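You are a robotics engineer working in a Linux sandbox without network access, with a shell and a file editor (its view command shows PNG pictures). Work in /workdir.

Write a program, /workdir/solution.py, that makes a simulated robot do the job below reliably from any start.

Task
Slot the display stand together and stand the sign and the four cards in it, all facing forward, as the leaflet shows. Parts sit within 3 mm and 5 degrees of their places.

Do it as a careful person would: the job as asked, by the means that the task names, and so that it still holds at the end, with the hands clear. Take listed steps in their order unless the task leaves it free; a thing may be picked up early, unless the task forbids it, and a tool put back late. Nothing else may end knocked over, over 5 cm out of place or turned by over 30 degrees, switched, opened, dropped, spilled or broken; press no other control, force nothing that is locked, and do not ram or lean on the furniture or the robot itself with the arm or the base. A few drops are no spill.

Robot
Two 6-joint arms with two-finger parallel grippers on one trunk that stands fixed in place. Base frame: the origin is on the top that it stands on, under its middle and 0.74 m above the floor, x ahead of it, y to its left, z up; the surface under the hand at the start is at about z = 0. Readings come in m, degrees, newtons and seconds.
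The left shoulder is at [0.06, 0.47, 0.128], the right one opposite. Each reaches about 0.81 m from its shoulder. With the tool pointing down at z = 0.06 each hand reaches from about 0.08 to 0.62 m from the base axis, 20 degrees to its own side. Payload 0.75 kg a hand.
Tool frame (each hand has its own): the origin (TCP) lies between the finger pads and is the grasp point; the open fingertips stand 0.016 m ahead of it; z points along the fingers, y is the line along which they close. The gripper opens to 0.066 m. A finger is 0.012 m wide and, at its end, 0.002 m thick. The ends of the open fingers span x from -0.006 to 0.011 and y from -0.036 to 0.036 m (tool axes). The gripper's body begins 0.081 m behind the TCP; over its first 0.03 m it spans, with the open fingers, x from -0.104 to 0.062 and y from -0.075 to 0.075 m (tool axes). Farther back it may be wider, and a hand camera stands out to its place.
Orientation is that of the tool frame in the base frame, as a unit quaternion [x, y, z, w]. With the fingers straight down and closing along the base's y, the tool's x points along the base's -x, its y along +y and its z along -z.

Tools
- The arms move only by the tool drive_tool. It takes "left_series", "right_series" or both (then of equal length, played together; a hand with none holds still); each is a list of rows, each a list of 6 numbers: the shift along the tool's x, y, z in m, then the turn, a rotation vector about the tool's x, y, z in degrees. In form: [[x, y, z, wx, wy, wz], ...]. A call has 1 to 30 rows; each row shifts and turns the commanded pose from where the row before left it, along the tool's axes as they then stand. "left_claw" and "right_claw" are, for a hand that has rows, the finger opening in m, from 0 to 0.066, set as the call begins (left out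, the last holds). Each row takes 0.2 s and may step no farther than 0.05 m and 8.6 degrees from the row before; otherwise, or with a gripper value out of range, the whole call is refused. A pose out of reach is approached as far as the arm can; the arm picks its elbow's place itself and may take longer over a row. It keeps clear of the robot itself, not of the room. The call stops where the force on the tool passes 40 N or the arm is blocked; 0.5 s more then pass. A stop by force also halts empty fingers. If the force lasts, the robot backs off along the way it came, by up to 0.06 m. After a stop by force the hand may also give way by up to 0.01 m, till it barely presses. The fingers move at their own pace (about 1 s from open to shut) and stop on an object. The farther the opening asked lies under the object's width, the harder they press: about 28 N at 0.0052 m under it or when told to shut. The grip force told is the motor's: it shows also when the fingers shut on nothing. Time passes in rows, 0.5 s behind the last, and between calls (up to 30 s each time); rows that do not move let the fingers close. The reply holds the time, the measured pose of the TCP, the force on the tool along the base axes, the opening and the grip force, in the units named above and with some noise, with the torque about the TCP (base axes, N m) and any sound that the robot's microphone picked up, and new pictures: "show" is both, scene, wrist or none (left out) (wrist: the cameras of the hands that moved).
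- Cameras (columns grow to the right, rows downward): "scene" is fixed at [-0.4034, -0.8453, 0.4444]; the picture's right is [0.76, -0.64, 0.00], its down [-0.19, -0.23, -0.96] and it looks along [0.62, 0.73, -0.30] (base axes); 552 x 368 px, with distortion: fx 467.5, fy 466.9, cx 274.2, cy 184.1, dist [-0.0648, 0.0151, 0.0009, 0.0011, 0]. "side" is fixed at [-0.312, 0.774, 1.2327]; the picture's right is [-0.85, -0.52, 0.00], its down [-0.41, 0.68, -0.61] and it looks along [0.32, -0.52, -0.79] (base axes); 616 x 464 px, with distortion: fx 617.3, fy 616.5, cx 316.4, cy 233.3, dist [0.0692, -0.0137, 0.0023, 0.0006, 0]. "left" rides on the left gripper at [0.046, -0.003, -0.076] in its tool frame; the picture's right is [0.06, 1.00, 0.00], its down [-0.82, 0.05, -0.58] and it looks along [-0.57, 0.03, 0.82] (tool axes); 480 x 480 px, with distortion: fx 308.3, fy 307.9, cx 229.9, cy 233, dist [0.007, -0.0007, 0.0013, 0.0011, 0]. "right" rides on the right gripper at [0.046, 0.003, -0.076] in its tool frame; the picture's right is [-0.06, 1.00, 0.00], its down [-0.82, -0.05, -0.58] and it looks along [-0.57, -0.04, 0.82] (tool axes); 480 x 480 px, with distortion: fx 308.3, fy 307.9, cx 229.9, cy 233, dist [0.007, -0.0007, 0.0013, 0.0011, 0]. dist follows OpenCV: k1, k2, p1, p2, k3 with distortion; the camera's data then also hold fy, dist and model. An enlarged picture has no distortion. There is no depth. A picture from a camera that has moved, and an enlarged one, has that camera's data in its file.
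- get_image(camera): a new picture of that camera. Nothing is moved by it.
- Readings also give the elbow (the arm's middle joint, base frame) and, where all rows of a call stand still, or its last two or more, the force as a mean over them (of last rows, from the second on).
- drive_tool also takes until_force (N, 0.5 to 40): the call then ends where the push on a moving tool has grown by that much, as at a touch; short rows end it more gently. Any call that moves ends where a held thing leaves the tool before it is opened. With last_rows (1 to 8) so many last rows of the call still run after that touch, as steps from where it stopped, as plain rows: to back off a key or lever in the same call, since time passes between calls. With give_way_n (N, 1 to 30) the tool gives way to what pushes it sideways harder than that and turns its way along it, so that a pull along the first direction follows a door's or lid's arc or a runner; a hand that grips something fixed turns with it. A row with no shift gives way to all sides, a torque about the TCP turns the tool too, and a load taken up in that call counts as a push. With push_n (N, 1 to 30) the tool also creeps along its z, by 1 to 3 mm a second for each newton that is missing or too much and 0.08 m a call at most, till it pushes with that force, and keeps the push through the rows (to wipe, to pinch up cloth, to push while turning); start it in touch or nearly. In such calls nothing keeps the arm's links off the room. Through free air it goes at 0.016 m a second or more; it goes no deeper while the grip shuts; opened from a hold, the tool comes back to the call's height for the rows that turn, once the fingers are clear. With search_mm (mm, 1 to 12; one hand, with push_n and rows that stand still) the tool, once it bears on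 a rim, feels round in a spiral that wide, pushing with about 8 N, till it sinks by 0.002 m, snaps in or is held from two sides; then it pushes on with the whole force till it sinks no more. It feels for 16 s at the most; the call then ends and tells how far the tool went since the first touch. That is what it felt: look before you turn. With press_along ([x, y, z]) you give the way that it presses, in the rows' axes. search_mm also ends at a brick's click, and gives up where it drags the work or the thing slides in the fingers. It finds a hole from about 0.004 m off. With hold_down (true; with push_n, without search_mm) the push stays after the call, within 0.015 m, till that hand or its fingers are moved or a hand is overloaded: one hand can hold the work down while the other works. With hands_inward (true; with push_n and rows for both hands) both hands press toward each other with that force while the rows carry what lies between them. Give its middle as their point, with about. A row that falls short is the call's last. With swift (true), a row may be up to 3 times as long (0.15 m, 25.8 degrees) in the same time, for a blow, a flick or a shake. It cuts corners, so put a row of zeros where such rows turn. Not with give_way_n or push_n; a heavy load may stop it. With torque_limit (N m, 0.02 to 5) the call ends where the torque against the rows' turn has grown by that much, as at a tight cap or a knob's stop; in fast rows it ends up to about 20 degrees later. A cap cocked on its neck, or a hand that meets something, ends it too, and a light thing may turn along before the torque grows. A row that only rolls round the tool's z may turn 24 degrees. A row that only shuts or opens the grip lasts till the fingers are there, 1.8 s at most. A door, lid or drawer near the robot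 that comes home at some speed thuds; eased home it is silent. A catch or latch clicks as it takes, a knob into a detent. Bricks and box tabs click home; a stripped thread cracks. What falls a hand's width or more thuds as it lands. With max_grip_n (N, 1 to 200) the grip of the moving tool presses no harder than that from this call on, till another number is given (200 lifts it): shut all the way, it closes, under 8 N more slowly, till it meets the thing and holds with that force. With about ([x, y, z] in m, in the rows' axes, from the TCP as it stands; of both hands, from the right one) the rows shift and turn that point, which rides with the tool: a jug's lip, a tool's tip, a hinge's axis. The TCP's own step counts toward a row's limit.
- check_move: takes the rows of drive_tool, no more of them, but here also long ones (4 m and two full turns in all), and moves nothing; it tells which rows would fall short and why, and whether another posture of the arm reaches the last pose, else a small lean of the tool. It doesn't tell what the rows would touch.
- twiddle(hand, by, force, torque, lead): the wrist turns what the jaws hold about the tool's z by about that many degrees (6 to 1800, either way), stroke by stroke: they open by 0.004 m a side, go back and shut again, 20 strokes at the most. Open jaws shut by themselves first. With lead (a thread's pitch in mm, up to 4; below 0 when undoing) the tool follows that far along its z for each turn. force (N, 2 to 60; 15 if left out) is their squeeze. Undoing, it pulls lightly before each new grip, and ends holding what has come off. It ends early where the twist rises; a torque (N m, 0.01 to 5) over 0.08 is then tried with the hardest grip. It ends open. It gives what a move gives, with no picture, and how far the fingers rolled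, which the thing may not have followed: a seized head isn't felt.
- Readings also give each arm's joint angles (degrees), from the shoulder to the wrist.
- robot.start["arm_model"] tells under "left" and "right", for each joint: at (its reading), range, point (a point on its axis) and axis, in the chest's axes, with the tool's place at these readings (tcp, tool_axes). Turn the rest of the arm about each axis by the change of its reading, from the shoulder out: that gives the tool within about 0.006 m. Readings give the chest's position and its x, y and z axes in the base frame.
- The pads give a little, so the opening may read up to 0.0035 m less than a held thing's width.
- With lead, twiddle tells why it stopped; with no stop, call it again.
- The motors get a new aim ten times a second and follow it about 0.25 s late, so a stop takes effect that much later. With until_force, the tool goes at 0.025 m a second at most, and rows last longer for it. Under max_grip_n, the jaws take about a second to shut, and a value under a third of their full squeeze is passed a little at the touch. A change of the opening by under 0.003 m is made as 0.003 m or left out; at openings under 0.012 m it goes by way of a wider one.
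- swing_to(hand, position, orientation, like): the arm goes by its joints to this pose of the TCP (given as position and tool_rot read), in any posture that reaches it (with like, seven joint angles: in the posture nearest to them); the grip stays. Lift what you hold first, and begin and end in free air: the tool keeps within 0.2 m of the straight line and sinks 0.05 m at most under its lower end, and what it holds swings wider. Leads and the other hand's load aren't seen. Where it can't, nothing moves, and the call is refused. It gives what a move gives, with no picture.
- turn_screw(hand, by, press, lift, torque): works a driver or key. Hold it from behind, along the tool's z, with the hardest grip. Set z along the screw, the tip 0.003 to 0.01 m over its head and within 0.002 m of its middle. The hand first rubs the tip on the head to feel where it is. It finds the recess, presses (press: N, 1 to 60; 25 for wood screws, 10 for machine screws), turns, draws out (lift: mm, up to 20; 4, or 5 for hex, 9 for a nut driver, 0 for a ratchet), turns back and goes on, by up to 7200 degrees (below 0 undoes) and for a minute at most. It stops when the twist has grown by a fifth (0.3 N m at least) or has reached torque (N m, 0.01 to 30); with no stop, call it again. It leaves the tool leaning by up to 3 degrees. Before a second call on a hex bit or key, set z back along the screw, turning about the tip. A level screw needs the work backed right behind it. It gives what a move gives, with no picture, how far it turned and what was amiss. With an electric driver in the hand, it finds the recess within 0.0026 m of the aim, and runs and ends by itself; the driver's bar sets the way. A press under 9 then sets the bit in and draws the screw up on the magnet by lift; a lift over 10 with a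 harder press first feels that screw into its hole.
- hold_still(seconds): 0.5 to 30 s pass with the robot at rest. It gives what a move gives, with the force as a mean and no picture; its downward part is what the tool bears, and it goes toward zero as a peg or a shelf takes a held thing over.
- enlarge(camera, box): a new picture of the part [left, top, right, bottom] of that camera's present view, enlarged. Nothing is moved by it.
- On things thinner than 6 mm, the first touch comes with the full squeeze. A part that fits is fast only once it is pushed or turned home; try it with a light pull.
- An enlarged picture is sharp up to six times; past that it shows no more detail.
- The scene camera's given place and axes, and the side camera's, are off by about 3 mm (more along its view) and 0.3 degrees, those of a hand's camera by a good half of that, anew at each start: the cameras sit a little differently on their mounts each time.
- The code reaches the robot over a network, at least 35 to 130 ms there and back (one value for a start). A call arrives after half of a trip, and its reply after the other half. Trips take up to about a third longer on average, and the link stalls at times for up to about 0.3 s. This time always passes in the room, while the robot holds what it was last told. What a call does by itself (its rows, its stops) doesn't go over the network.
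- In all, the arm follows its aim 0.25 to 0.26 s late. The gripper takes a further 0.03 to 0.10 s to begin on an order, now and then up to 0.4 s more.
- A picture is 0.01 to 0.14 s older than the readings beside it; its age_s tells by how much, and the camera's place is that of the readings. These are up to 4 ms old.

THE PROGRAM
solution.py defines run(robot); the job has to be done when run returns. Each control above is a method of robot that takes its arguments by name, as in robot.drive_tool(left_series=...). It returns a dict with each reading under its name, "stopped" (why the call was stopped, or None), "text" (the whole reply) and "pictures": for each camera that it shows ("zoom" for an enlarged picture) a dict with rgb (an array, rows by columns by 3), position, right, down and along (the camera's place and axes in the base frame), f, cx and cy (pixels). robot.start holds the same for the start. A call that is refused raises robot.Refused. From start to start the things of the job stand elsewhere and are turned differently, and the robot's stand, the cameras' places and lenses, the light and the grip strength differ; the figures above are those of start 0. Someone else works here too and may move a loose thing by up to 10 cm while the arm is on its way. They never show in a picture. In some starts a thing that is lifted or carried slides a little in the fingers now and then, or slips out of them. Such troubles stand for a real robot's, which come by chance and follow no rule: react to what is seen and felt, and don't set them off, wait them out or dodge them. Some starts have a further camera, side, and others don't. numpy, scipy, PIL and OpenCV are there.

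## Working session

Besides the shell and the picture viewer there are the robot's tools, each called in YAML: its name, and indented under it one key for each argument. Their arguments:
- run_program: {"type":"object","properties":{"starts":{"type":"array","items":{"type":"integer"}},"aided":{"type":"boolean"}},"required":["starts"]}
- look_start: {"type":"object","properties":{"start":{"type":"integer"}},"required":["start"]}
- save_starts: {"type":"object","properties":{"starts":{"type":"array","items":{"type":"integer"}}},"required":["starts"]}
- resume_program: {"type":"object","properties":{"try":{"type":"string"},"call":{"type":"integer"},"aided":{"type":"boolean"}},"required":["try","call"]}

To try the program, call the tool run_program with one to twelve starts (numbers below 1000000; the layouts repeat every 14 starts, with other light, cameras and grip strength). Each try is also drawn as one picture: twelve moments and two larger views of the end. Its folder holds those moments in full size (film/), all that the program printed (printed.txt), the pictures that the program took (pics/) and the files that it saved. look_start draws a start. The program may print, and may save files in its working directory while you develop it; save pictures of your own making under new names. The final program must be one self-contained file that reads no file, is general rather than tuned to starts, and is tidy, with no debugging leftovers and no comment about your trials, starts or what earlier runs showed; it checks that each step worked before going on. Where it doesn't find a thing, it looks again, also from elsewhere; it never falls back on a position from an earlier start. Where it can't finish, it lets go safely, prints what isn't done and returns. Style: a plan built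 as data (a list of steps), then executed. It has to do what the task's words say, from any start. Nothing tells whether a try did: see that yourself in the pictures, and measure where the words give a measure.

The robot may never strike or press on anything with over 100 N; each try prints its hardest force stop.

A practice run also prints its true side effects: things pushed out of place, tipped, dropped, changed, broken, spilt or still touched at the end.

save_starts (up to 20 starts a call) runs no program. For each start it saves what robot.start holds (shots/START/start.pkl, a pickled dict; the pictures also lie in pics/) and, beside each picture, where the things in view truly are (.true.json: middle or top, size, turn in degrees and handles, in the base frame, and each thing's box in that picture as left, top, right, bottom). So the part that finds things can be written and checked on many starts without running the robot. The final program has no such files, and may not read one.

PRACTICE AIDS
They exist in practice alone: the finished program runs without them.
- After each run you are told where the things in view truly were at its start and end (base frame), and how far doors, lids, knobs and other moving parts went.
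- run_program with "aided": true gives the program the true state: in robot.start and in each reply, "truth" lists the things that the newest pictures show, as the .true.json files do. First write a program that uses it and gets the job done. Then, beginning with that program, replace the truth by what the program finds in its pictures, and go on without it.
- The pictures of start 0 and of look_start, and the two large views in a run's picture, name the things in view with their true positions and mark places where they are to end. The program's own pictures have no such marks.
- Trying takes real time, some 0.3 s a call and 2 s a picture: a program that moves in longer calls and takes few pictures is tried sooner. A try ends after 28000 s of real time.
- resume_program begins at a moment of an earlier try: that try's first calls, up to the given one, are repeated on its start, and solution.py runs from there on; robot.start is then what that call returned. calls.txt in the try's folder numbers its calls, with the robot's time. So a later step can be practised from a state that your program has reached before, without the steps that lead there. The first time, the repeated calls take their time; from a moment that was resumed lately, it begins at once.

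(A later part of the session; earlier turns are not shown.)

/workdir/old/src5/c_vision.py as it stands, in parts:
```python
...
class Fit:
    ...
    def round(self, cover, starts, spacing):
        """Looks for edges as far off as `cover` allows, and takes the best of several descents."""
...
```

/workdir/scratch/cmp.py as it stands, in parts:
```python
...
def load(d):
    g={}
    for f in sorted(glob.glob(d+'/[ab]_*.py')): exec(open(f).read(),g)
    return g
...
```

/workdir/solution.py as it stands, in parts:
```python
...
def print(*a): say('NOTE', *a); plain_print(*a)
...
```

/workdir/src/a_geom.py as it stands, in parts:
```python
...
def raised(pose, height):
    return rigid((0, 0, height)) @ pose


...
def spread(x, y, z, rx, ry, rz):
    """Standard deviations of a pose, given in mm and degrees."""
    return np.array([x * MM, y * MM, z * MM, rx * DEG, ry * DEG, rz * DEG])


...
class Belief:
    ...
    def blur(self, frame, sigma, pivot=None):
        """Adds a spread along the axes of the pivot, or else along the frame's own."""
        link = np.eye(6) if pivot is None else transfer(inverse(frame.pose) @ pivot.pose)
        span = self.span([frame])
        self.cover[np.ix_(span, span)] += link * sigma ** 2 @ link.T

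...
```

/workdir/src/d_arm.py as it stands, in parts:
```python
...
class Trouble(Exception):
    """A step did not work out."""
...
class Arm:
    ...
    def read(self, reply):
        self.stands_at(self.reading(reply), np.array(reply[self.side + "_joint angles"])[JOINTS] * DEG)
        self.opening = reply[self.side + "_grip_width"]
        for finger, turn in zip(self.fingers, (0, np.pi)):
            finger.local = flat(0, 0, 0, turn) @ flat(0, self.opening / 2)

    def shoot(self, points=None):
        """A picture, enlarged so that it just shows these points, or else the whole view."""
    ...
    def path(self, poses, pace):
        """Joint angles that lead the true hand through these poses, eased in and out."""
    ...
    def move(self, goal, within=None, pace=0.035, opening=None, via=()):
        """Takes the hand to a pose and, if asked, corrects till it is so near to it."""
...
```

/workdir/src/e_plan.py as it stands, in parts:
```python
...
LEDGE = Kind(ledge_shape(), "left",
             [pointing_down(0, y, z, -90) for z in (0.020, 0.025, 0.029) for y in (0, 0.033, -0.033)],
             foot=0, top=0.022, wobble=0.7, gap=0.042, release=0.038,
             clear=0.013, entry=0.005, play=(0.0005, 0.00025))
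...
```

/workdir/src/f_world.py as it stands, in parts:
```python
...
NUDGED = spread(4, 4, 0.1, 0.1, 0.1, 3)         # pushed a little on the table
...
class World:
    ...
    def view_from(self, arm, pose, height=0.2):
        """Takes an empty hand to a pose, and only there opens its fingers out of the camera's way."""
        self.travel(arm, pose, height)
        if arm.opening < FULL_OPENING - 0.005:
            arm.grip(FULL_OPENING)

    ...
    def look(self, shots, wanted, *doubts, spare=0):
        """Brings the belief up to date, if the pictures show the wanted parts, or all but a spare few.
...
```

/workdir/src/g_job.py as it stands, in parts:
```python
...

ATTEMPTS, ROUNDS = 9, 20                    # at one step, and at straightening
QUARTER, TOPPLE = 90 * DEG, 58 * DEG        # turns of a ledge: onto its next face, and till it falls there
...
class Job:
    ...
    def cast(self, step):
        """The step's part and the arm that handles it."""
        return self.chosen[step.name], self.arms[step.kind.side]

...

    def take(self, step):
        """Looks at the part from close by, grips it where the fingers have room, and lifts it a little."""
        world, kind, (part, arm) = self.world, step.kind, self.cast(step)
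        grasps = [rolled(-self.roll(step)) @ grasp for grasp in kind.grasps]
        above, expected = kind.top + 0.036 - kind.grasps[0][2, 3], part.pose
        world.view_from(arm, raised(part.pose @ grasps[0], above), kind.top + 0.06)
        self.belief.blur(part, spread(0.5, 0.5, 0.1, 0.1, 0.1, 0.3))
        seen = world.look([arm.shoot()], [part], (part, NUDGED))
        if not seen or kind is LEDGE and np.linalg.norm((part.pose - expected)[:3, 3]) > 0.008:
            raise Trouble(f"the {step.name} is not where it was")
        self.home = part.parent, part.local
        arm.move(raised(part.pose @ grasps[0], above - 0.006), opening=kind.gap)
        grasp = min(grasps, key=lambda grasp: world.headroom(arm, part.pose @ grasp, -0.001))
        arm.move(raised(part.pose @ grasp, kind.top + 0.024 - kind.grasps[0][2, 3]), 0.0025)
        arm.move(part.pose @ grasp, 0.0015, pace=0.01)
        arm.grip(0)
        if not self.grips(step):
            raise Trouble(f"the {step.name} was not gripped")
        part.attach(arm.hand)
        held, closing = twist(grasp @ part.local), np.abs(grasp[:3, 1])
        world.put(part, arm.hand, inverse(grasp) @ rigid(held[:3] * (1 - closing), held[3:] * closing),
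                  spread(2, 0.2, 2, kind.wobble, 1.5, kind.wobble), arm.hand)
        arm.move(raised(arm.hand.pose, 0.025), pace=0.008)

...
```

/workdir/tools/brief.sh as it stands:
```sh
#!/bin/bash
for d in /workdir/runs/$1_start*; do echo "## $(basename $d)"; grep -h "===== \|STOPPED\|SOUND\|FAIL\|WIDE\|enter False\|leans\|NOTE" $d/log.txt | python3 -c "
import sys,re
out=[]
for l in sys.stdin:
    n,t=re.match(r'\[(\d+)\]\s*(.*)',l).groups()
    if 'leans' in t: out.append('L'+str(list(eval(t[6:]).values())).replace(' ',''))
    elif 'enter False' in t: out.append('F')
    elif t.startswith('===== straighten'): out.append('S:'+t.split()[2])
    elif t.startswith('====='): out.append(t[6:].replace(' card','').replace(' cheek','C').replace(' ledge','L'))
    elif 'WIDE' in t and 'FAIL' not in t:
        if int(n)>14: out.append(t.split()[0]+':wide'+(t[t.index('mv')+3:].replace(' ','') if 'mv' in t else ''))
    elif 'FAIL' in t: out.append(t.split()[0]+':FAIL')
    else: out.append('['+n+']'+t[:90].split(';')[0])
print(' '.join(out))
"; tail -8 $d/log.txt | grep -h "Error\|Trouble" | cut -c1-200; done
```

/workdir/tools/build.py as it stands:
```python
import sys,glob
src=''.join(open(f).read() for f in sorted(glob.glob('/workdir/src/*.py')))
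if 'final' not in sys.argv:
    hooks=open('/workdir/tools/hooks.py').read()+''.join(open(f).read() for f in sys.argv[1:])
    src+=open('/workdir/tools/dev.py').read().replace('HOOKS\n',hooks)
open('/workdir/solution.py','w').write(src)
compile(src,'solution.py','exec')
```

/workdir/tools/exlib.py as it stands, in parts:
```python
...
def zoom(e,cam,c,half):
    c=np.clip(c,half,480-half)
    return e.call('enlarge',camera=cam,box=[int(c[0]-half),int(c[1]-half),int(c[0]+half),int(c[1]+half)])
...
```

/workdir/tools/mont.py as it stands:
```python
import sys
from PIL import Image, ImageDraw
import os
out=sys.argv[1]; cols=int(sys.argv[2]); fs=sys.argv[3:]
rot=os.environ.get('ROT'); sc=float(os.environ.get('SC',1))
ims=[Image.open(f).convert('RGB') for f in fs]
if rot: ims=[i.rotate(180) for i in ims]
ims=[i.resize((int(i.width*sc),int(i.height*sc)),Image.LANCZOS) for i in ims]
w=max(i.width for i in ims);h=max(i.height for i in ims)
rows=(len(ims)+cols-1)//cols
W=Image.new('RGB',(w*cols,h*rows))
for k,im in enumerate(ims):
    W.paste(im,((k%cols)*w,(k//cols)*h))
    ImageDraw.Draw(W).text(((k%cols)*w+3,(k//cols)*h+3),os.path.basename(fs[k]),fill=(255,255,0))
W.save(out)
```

run_program:
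  starts: [77773,812349]
  aided: true

```text
start 77773: the program ran to its end; ended at 647 s after 421 calls; force stops 0; side effects: none; picture: runs/036_start77773/film.png
truly, at the start (base frame, m): oak plinth middle [0.179, 0.002, 0.01], turned -87.0 degrees; stepped cheek middle [0.191, 0.281, 0.054], turned -86.0 degrees; stepped cheek middle [0.195, 0.211, 0.054], turned -86.0 degrees; slotted ledge middle [-0.019, 0.236, 0.019], turned -85.0 degrees; slotted ledge middle [0.038, 0.236, 0.019], turned -88.0 degrees; slotted ledge middle [0.094, 0.235, 0.019], turned -85.0 degrees; green stall card middle [0.072, -0.312, 0.061], turned -93.0 degrees; pink stall card middle [0.007, -0.202, 0.061], turned -93.0 degrees; purple stall card middle [0.002, -0.308, 0.061], turned -93.0 degrees; yellow stall card middle [0.077, -0.206, 0.061], turned -93.0 degrees; stall sign middle [0.148, -0.262, 0.069], turned -93.0 degrees; lantern post middle [0.305, -0.517, 0.065], turned -90.0 degrees; display stand leaflet middle [0.548, 0.059, 0.133], turned -90.0 degrees; green t-shirt middle [0.304, -0.292, 0.023], its own corners (two of the hem, then the upper outer ends) [[0.215, -0.312, 0.002], [0.285, -0.371, 0.015], [0.359, -0.38, 0.011], [0.269, -0.191, 0.001]], the middle of its top edge [0.411, -0.325, 0.014], 24% lying open; lantern post middle [0.25, -0.517, 0.065], turned -90.0 degrees; purple lantern panel middle [0.356, -0.545, 0.057], turned -90.0 degrees
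truly, at the end (base frame, m): oak plinth middle [0.178, 0.004, 0.01], turned -87.0 degrees; stepped cheek middle [0.175, 0.064, 0.054], turned -87.0 degrees; stepped cheek middle [0.181, -0.056, 0.054], turned -87.0 degrees; slotted ledge middle [0.222, 0.006, 0.098], turned -87.0 degrees; slotted ledge middle [0.178, 0.004, 0.068], turned -87.0 degrees; slotted ledge middle [0.134, 0.002, 0.038], turned -87.0 degrees; green stall card middle [0.131, 0.043, 0.09], turned -87.0 degrees; pink stall card middle [0.136, -0.039, 0.09], turned -87.0 degrees; purple stall card middle [0.176, 0.046, 0.12], turned -87.0 degrees; yellow stall card middle [0.18, -0.037, 0.12], turned -87.0 degrees; stall sign middle [0.221, 0.005, 0.158], turned -87.0 degrees; stall card rack middle [0.076, -0.259, 0.01], turned -93.0 degrees; stand parts board middle [0.113, 0.241, 0.01], turned -86.0 degrees; green t-shirt middle [0.304, -0.292, 0.023], its own corners (two of the hem, then the upper outer ends) [[0.215, -0.312, 0.002], [0.285, -0.371, 0.015], [0.359, -0.38, 0.011], [0.269, -0.191, 0.001]], the middle of its top edge [0.411, -0.325, 0.014], 24% lying open; lantern post middle [0.25, -0.517, 0.065], turned -90.0 degrees; crescent type block middle [0.249, 0.429, 0.02], turned -86.0 degrees
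top ledge, attempt 1: stopped in row 6 (left hand): the held thing left the tool; the commanded pose is now the measured one
The stand is together, with the sign and the four cards in it.

start 812349: the program ran to its end; ended at 727 s after 485 calls; force stops 0; side effects: none; picture: runs/036_start812349/film.png
truly, at the start (base frame, m): oak plinth middle [0.197, 0.001, 0.01], turned -83.0 degrees; stepped cheek middle [0.198, 0.288, 0.054], turned -90.0 degrees; stepped cheek middle [0.198, 0.218, 0.054], turned -90.0 degrees; slotted ledge middle [-0.014, 0.259, 0.019], turned -89.0 degrees; slotted ledge middle [0.042, 0.254, 0.019], turned -92.0 degrees; slotted ledge middle [0.098, 0.25, 0.019], turned -89.0 degrees; green stall card middle [0.088, -0.299, 0.061], turned -88.0 degrees; pink stall card middle [0.015, -0.195, 0.061], turned -88.0 degrees; purple stall card middle [0.018, -0.301, 0.061], turned -88.0 degrees; yellow stall card middle [0.085, -0.193, 0.061], turned -88.0 degrees; stall sign middle [0.16, -0.244, 0.069], turned -88.0 degrees; letter i type block middle [0.377, 0.495, 0.02], turned -98.0 degrees; letter b type block middle [0.377, 0.429, 0.02], turned -96.0 degrees; brass wedge middle [0.441, 0.495, 0.018], turned -95.0 degrees; green t-shirt middle [0.304, -0.292, 0.023], its own corners (two of the hem, then the upper outer ends) [[0.215, -0.312, 0.002], [0.285, -0.371, 0.015], [0.359, -0.38, 0.011], [0.269, -0.191, 0.001]], the middle of its top edge [0.411, -0.325, 0.014], 24% lying open; letter m type block middle [0.313, 0.495, 0.02], turned -87.0 degrees
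truly, at the end (base frame, m): oak plinth middle [0.197, 0.002, 0.01], turned -83.0 degrees; stepped cheek middle [0.19, 0.062, 0.054], turned -83.0 degrees; stepped cheek middle [0.205, -0.057, 0.054], turned -83.0 degrees; slotted ledge middle [0.241, 0.008, 0.098], turned -83.0 degrees; slotted ledge middle [0.197, 0.003, 0.068], turned -83.0 degrees; slotted ledge middle [0.154, -0.002, 0.038], turned -83.0 degrees; green stall card middle [0.149, 0.039, 0.09], turned -83.0 degrees; pink stall card middle [0.159, -0.043, 0.09], turned -83.0 degrees; purple stall card middle [0.192, 0.044, 0.12], turned -83.0 degrees; yellow stall card middle [0.202, -0.038, 0.12], turned -83.0 degrees; stall sign middle [0.242, 0.009, 0.158], turned -83.0 degrees; stall card rack middle [0.09, -0.246, 0.01], turned -88.0 degrees; stand parts board middle [0.119, 0.253, 0.01], turned -91.0 degrees; green t-shirt middle [0.304, -0.292, 0.023], its own corners (two of the hem, then the upper outer ends) [[0.215, -0.312, 0.002], [0.285, -0.371, 0.015], [0.359, -0.38, 0.011], [0.269, -0.191, 0.001]], the middle of its top edge [0.411, -0.325, 0.014], 24% lying open; lantern post middle [0.25, -0.517, 0.065], turned -90.0 degrees; crescent type block middle [0.249, 0.429, 0.02], turned -86.0 degrees
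top ledge, attempt 1: stopped in row 6 (left hand): the held thing left the tool; the commanded pose is now the measured one
pink card, attempt 1: the pink card is not where it was
The stand is together, with the sign and the four cards in it.
```

```bash
cd /workdir; cp old/final1.py solution.py; d=runs/035_start77773; ls $d/pics | grep png | sed -n 14,30p | tr '\n' ' '; python3 tools/mont.py scratch/m77.png 3 $d/pics/078_zoom.png $d/pics/085_zoom.png $d/pics/086_zoom.png $d/pics/088_zoom.png $d/pics/091_zoom.png $d/pics/099_zoom.png; for n in 078 085 091; do python3 -c "
import json;j=json.load(open('$d/pics/${n}_zoom.json'));print({k:v for k,v in j.items() if k in ('position','along','right','f','age_s')})"; done; awk '/===== front ledge/,/===== middle/' runs/036_start77773/log.txt | cut -c1-200 | head -14; tools/brief.sh 036 | cut -c1-900
```

```text
033_zoom.png 037_zoom.png 038_zoom.png 047_zoom.png 048_zoom.png 052_zoom.png 053_zoom.png 057_zoom.png 066_zoom.png 067_zoom.png 073_zoom.png 074_zoom.png 088_zoom.png 089_zoom.png 093_zoom.png 094_zoom.png 098_zoom.png [80] ===== front ledge
[81]   move left [86.4, 237.3, 66.4] err [0.0, -1.3, 1.0, -0.1, -0.2, -0.3]
[82]   grip 0.066 0.066 0.2
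[83] look18 OK 1.4s z2=4 plin:81/63 chee:76/16 chee:67/64 *ledg:62/165 ledg:83/116 mv [0.2, 0.0, 0.7, 0.1, -0.0, 0.0]
[84]   move left [86.2, 237.4, 60.5] err [0.4, -0.7, -0.3, -0.1, -0.1, 0.0]
[85]   move left [86.2, 237.4, 54.5] err [0.4, 0.6, 0.0, -0.1, -0.1, 0.2]
[88]   move left [86.2, 237.4, 28.5] err [0.6, 0.3, 0.9, -0.3, 0.4, -0.1]
[89]   grip 0 0.0245 32.9
[90]   move left [86.3, 238.2, 53.0] err [-0.1, 0.6, 0.1, -0.1, -0.2, 0.1]
[91]   move left [114.0, 9.3, 82.5] err [1.3, 3.8, -2.2, -0.2, -0.1, -0.2]
[93] look19 OK 1.4s z2=11 *plin:73/145 chee:67/110 chee:71/65 *ledg:63/327 sign:38/21 mv [-0.1, -1.5, 0.0, -0.4, 0.6, -0.2]
[93]   offset [-8.3, 5.9, 39.1, -0.4, 0.3, -0.0] inhand [-0.1, -2.6, -0.2, -0.2, 0.5, -0.0]
[94]   move left [125.6, 5.5, 71.1] err [1.4, -0.8, -1.0, -0.1, -0.0, -0.1]
[95]   move left [126.6, 5.5, 58.1] err [2.2, 0.3, 2.8, 0.0, 0.5, 0.3]
## 036_start77773
rightC leftC frontL middleL topL [160]STOPPED stopped in row 6 (left hand): the held thing left the tool [160]NOTE top ledge, attempt 1: stopped in row 6 (left hand): the held thing left the tool recover sign purple yellow green pink finish L[5.4,-5.1,0.1,-0.4,-0.5] S:purple L[5.5,0.1,0.5,-0.4,-0.5] S:sign L[-0.6,0.1,0.5,-0.4,-0.6] [421]NOTE The stand is together, with the sign and the four cards in it.
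## 036_start812349
rightC leftC frontL F middleL topL [160]STOPPED stopped in row 6 (left hand): the held thing left the tool [160]NOTE top ledge, attempt 1: stopped in row 6 (left hand): the held thing left the tool recover sign look38:wide[0.2,-4.5,-1.4,-0.6,0.4,0.2] purple look43:wide[-2.4,3.9,1.5,0.9,-0.3,0.0] yellow look51:wide[0.1,-2.2,0.7,-1.2,0.4,0.2] green pink look58:FAIL [343]NOTE pink card, attempt 1: the pink card is not where it was recover FIND pink finish L[0.0,2.4,3.3,-0.2,0.1] S:yellow look75:wide[0.0,0.1,-1.0,-0.1,-5.3,-0.2] L[3.4,-2.9,0.2,-0.1,-0.3] S:purple L[3.9,1.7,0.1,-0.1,-0.2] S:purple L[4.0,0.3,0.1,-0.1,-0.4] S:sign L[-4.3,0.6,0.1,-0.2,-0.3] S:sign L[1.0,-0.1,0.2,-0.1,-0.3] [485]NOTE The stand is together, with the sign and the four cards in it.Traceback (most recent call last):
  File "/workdir/tools/mont.py", line 6, in <module>
    ims=[Image.open(f).convert('RGB') for f in fs]
         ~~~~~~~~~~^^^
    fp = builtins.open(filename, "rb")
FileNotFoundError: [Errno 2] No such file or directory: 'runs/035_start77773/pics/078_zoom.png'
Traceback (most recent call last):
  File "<string>", line 2, in <module>
    import json;j=json.load(open('runs/035_start77773/pics/078_zoom.json'));print({k:v for k,v in j.items() if k in ('position','along','right','f','age_s')})
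                            ~~~~^^^^^^^^^^^^^^^^^^^^^^^^^^^^^^^^^^^^^^^^^^
FileNotFoundError: [Errno 2] No such file or directory: 'runs/035_start77773/pics/078_zoom.json'
Traceback (most recent call last):
  File "<string>", line 2, in <module>
    import json;j=json.load(open('runs/035_start77773/pics/085_zoom.json'));print({k:v for k,v in j.items() if k in ('position','along','right','f','age_s')})
                            ~~~~^^^^^^^^^^^^^^^^^^^^^^^^^^^^^^^^^^^^^^^^^^
FileNotFoundError: [Errno 2] No such file or directory: 'runs/035_start77773/pics/085_zoom.json'
Traceback (most recent call last):
  File "<string>", line 2, in <module>
    import json;j=json.load(open('runs/035_start77773/pics/091_zoom.json'));print({k:v for k,v in j.items() if k in ('position','along','right','f','age_s')})
                            ~~~~^^^^^^^^^^^^^^^^^^^^^^^^^^^^^^^^^^^^^^^^^^
FileNotFoundError: [Errno 2] No such file or directory: 'runs/035_start77773/pics/091_zoom.json'
```

View /workdir/scratch/m77.png

```text
The path /workdir/scratch/m77.png does not exist. Please provide a valid path.
```

```bash
cd /workdir; d=runs/035_start77773; grep -n enlarge $d/calls.txt | sed -n 7,28p | cut -d: -f2 | cut -d' ' -f1 | tr '\n' ' '; echo; ls $d/pics | grep png | sed -n 7,28p | cut -c1-3 | tr '\n' ' '; echo; python3 - <<'E'
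import json,glob
for f in sorted(glob.glob('/workdir/runs/035_start77773/pics/*zoom.json'))[12:28]:
    j=json.load(open(f));print(f[-13:-10],j['position'],j['along'],round(j['f']))
E
cat tools/mont.py
```

```text
14 16 24 25 28 29 36 37 40 41 44 51 52 57 58 70 71 74 75 78 85 86 
008 011 014 017 019 022 032 033 037 038 047 048 052 053 057 066 067 073 074 088 089 093 
047 [0.0266, -0.2571, 0.2617] [0.383, 0.6473, -0.659] 1080
048 [0.1601, -0.0667, 0.1729] [0.5, 0.072, -0.863] 309
052 [0.0266, -0.2572, 0.2618] [0.383, 0.648, -0.6583] 1104
053 [0.1606, -0.0674, 0.2303] [0.5034, 0.0672, -0.8614] 309
057 [0.1629, 0.2698, 0.2147] [0.5421, 0.0748, -0.837] 309
066 [0.0266, -0.2577, 0.2627] [0.383, 0.6502, -0.6561] 1052
067 [0.1362, 0.0569, 0.1963] [0.5294, 0.0861, -0.8439] 309
073 [0.0266, -0.2578, 0.2629] [0.3829, 0.6508, -0.6557] 1166
074 [0.148, 0.0509, 0.1786] [0.5299, 0.0898, -0.8433] 309
088 [0.0266, -0.258, 0.2632] [0.3827, 0.6519, -0.6548] 1299
089 [0.1482, 0.0519, 0.1621] [0.5338, 0.0855, -0.8413] 309
093 [0.0265, -0.2582, 0.2629] [0.3821, 0.6523, -0.6547] 1299
094 [0.1461, 0.0556, 0.22] [0.5313, 0.0804, -0.8433] 309
098 [0.0747, 0.2788, 0.1416] [0.1307, -0.5982, -0.7905] 309
106 [0.0662, 0.3405, 0.3176] [0.0969, -0.5985, -0.7952] 309
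107 [0.0266, -0.2583, 0.2632] [0.3819, 0.6531, -0.654] 867
import sys
from PIL import Image, ImageDraw
import os
out=sys.argv[1]; cols=int(sys.argv[2]); fs=sys.argv[3:]
rot=os.environ.get('ROT'); sc=float(os.environ.get('SC',1))
ims=[Image.open(f).convert('RGB') for f in fs]
if rot: ims=[i.rotate(180) for i in ims]
ims=[i.resize((int(i.width*sc),int(i.height*sc)),Image.LANCZOS) for i in ims]
w=max(i.width for i in ims);h=max(i.height for i in ims)
rows=(len(ims)+cols-1)//cols
W=Image.new('RGB',(w*cols,h*rows))
for k,im in enumerate(ims):
    W.paste(im,((k%cols)*w,(k//cols)*h))
    ImageDraw.Draw(W).text(((k%cols)*w+3,(k//cols)*h+3),os.path.basename(fs[k]),fill=(255,255,0))
W.save(out)
```

```bash
cd /workdir; d=runs/035_start77773; ls $d/pics | grep png | sed -n 26,36p | tr '\n' ' '; python3 tools/mont.py scratch/m77.png 3 $d/pics/098_zoom.png $d/pics/106_zoom.png $(ls $d/pics/*.png | sed -n 31p) runs/036_start77773/look018.jpg; cat $d/printed.txt; sed -n 76,92p $d/calls.txt; sed -n 80,92p runs/036_start77773/calls.txt
```

```text
088_zoom.png 089_zoom.png 093_zoom.png 094_zoom.png 098_zoom.png 106_zoom.png 107_zoom.png 110_zoom.png 111_zoom.png 114_zoom.png 122_zoom.png front ledge, attempt 1: stopped in row 4 (left hand): the force on the tool passed its limit at 51 N (the readings are from after the stop); the commanded pose is now the measured one
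The stand is together, with the sign and the four cards in it.
76 132.4 s drive_tool
77 134.1 s drive_tool
78 134.2 s enlarge
79 137.1 s drive_tool
80 138.5 s drive_tool
81 140.1 s drive_tool
82 142.1 s drive_tool
83 145.0 s drive_tool
84 146.6 s drive_tool
85 146.8 s enlarge
86 146.9 s enlarge
87 165.0 s drive_tool
88 165.1 s enlarge
89 165.3 s enlarge
90 185.2 s drive_tool
91 185.3 s enlarge
92 187.7 s drive_tool
80 133.9 s enlarge
81 139.3 s drive_tool
82 141.0 s drive_tool
83 141.1 s enlarge
84 143.8 s drive_tool
85 145.2 s drive_tool
86 147.0 s drive_tool
87 148.1 s drive_tool
88 149.1 s drive_tool
89 150.8 s drive_tool
90 152.9 s drive_tool
91 156.5 s drive_tool
92 156.7 s enlarge
```

View /workdir/scratch/m77.png

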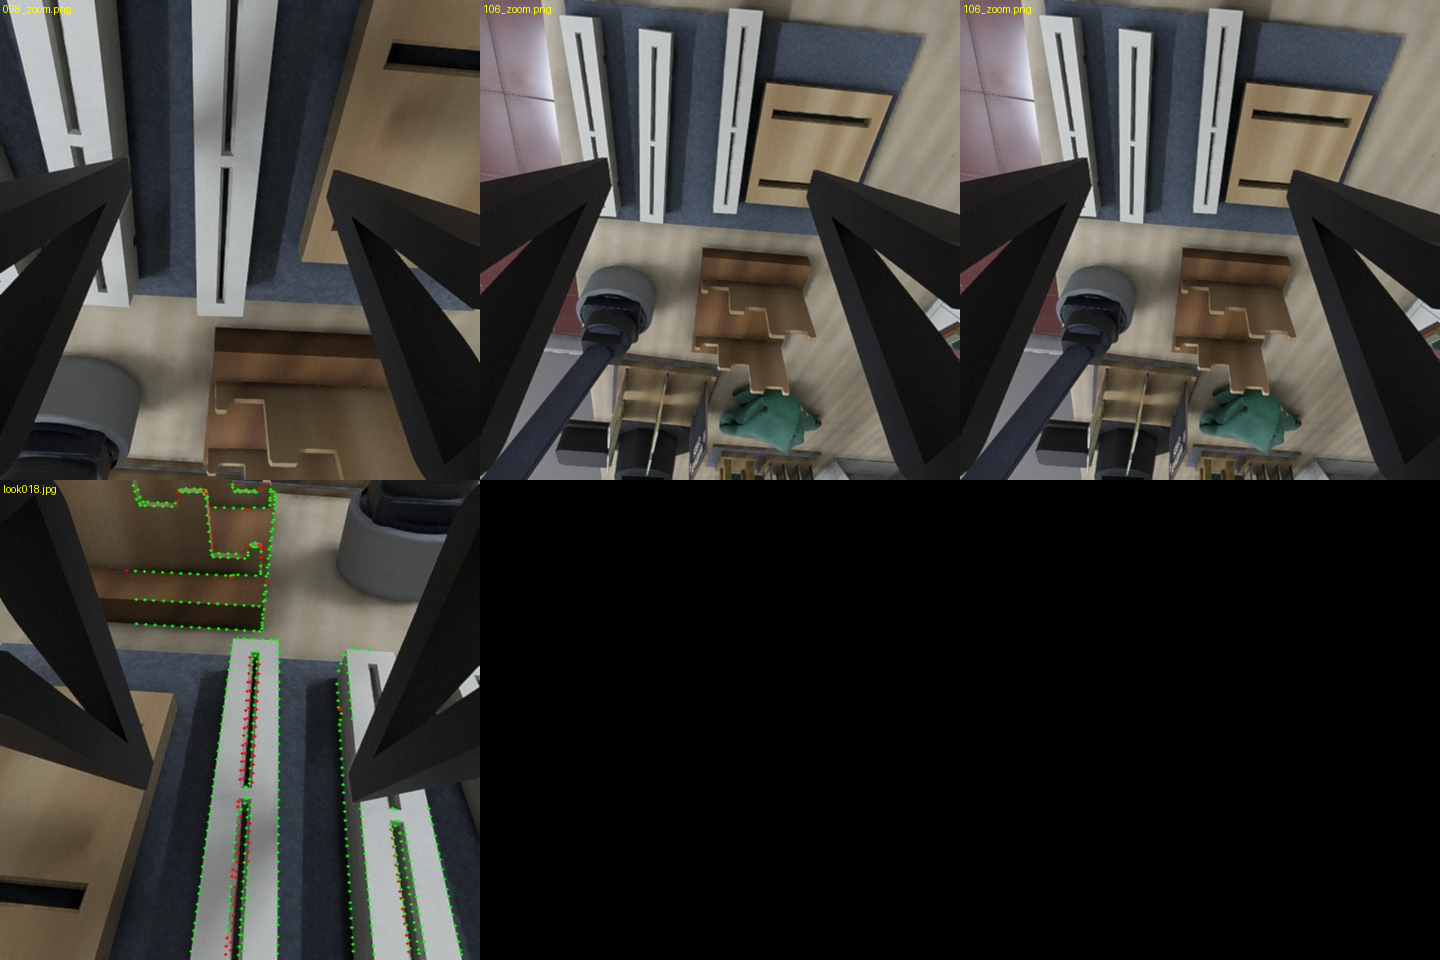

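```bash
cd /workdir; cat > scratch/rounds.py <<'E'
import json,glob,sys,numpy as np
for d in sys.argv[1:]:
    out=[]
    for f in sorted(glob.glob(d+'/pics/*zoom.json'),key=lambda f:int(f.split('/')[-1].split('_')[0])):
        j=json.load(open(f));p=np.array(j['position'])*1000
        if j['f']<320 and j['along'][1]>0.2 and p[1]>-200:
            t=f"({p[0]:.0f},{p[1]:.0f},{p[2]:.0f})"
            out.append((p,t))
        elif j['along'][1]>0.2 and p[1]<-200 and out and out[-1][1]!='|': out.append((None,'|'))
    s=' '.join(t for _,t in out).split('|')
    print(d,len(s)); print(' | '.join(f"{x.split()[0]}x{len(x.split())}" for x in s if x.split()))
E
python3 scratch/rounds.py runs/035_start812349 runs/035_start77773 runs/036_start812349
```

```text
runs/035_start812349 18
(169,-147,316)x1 | (233,-65,303)x4 | (183,-36,264)x4 | (188,-104,265)x4 | (141,-42,231)x6 | (146,-107,237)x4 | (163,-26,246)x3 | (210,-101,274)x3 | (201,-25,284)x5 | (165,-110,244)x3 | (160,-29,247)x4 | (212,-102,276)x3 | (246,-57,322)x4 | (194,-26,288)x4 | (194,-26,275)x4 | (253,-57,323)x4 | (236,-58,324)x3
runs/035_start77773 13
(165,-146,317)x1 | (204,-64,299)x4 | (155,-30,259)x6 | (160,-98,264)x8 | (115,-33,229)x8 | (114,-103,233)x4 | (169,-97,270)x3 | (169,-15,270)x3 | (163,-98,271)x3 | (224,-55,318)x4 | (215,-53,318)x4 | (217,-53,317)x4
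runs/036_start812349 12
(169,-146,316)x1 | (233,-67,302)x4 | (184,-37,265)x4 | (188,-106,266)x4 | (145,-42,233)x4 | (146,-110,241)x4 | (209,-100,278)x4 | (189,-23,280)x2 | (196,-24,280)x3 | (251,-58,326)x3 | (234,-60,323)x3
```

```bash
cd /workdir; cat tools/ed.py; python3 - <<'E'
import sys; sys.path.insert(0,'/workdir/tools')
def sub(f,a,b):
    s=open(f).read(); assert s.count(a)==1,(s.count(a),a); open(f,'w').write(s.replace(a,b))
f='/workdir/src/g_job.py'
sub(f,'ATTEMPTS, ROUNDS = 9, 20 ','ATTEMPTS, ROUNDS = 9, 30 ')
sub(f,'''    def take(self, step):
        """Looks at the part from close by, grips it where the fingers have room, and lifts it a little."""
''','''    def confirm(self, step):
        """Checks, with the hand above it, that the part still lies where it was seen."""
        part, arm = self.cast(step)
        expected = part.pose
        self.belief.blur(part, spread(0.5, 0.5, 0.1, 0.1, 0.1, 0.3))
        seen = self.world.look([arm.shoot()], [part], (part, NUDGED))
        if not seen or step.kind is LEDGE and np.linalg.norm((part.pose - expected)[:3, 3]) > 0.008:
            raise Trouble(f"the {step.name} is not where it was")
        self.home = part.parent, part.local

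    def take(self, step):
        """Looks at the part from close by, grips it where the fingers have room, and lifts it a little.

        A ledge stands in no holder, so it is looked at once more just before the fingers go down.
        """
''')
sub(f,'''        above, expected = kind.top + 0.036 - kind.grasps[0][2, 3], part.pose
        world.view_from(arm, raised(part.pose @ grasps[0], above), kind.top + 0.06)
        self.belief.blur(part, spread(0.5, 0.5, 0.1, 0.1, 0.1, 0.3))
        seen = world.look([arm.shoot()], [part], (part, NUDGED))
        if not seen or kind is LEDGE and np.linalg.norm((part.pose - expected)[:3, 3]) > 0.008:
            raise Trouble(f"the {step.name} is not where it was")
        self.home = part.parent, part.local
''','''        above = kind.top + 0.036 - kind.grasps[0][2, 3]
        world.view_from(arm, raised(part.pose @ grasps[0], above), kind.top + 0.06)
        self.confirm(step)
''')
sub(f,'''        arm.move(raised(part.pose @ grasp, kind.top + 0.024 - kind.grasps[0][2, 3]), 0.0025)
''','''        arm.move(raised(part.pose @ grasp, above - 0.012), 0.0025)
        if kind is LEDGE:
            self.confirm(step)
''')
f='/workdir/src/c_vision.py'
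s=open(f).read().replace('trials','nearby'); open(f,'w').write(s)
E
grep -n "nearby" src/c_vision.py; python3 tools/build.py
```

```text
def sub(f,a,b):
    f='/workdir/'+f; s=open(f).read(); assert s.count(a)==1,(f,s.count(a),a); open(f,'w').write(s.replace(a,b))
def cut(f,a,b,new):
    f='/workdir/'+f; s=open(f).read(); i=s.index(a); k=s.index(b,i); open(f,'w').write(s[:i]+new+s[k:])
97:    nearby = cv2.dilate(np.float32(here), np.ones((1, 9), np.uint8))
98:    strength = here ** 2 / (here ** 2 + EDGE_CONTRAST ** 2) * np.minimum(1, 3 * here / (nearby + 1e-9))
284:        nearby = states[:, None] + random.standard_normal((len(states), 50, 6)) @ stride.T
285:        nearby[:, 0] = states
286:        scores = rate(nearby.reshape(-1, 6), maps).reshape(len(states), -1)
287:        states, scores = nearby[np.arange(len(states)), scores.argmax(axis=1)], scores.max(axis=1)
```

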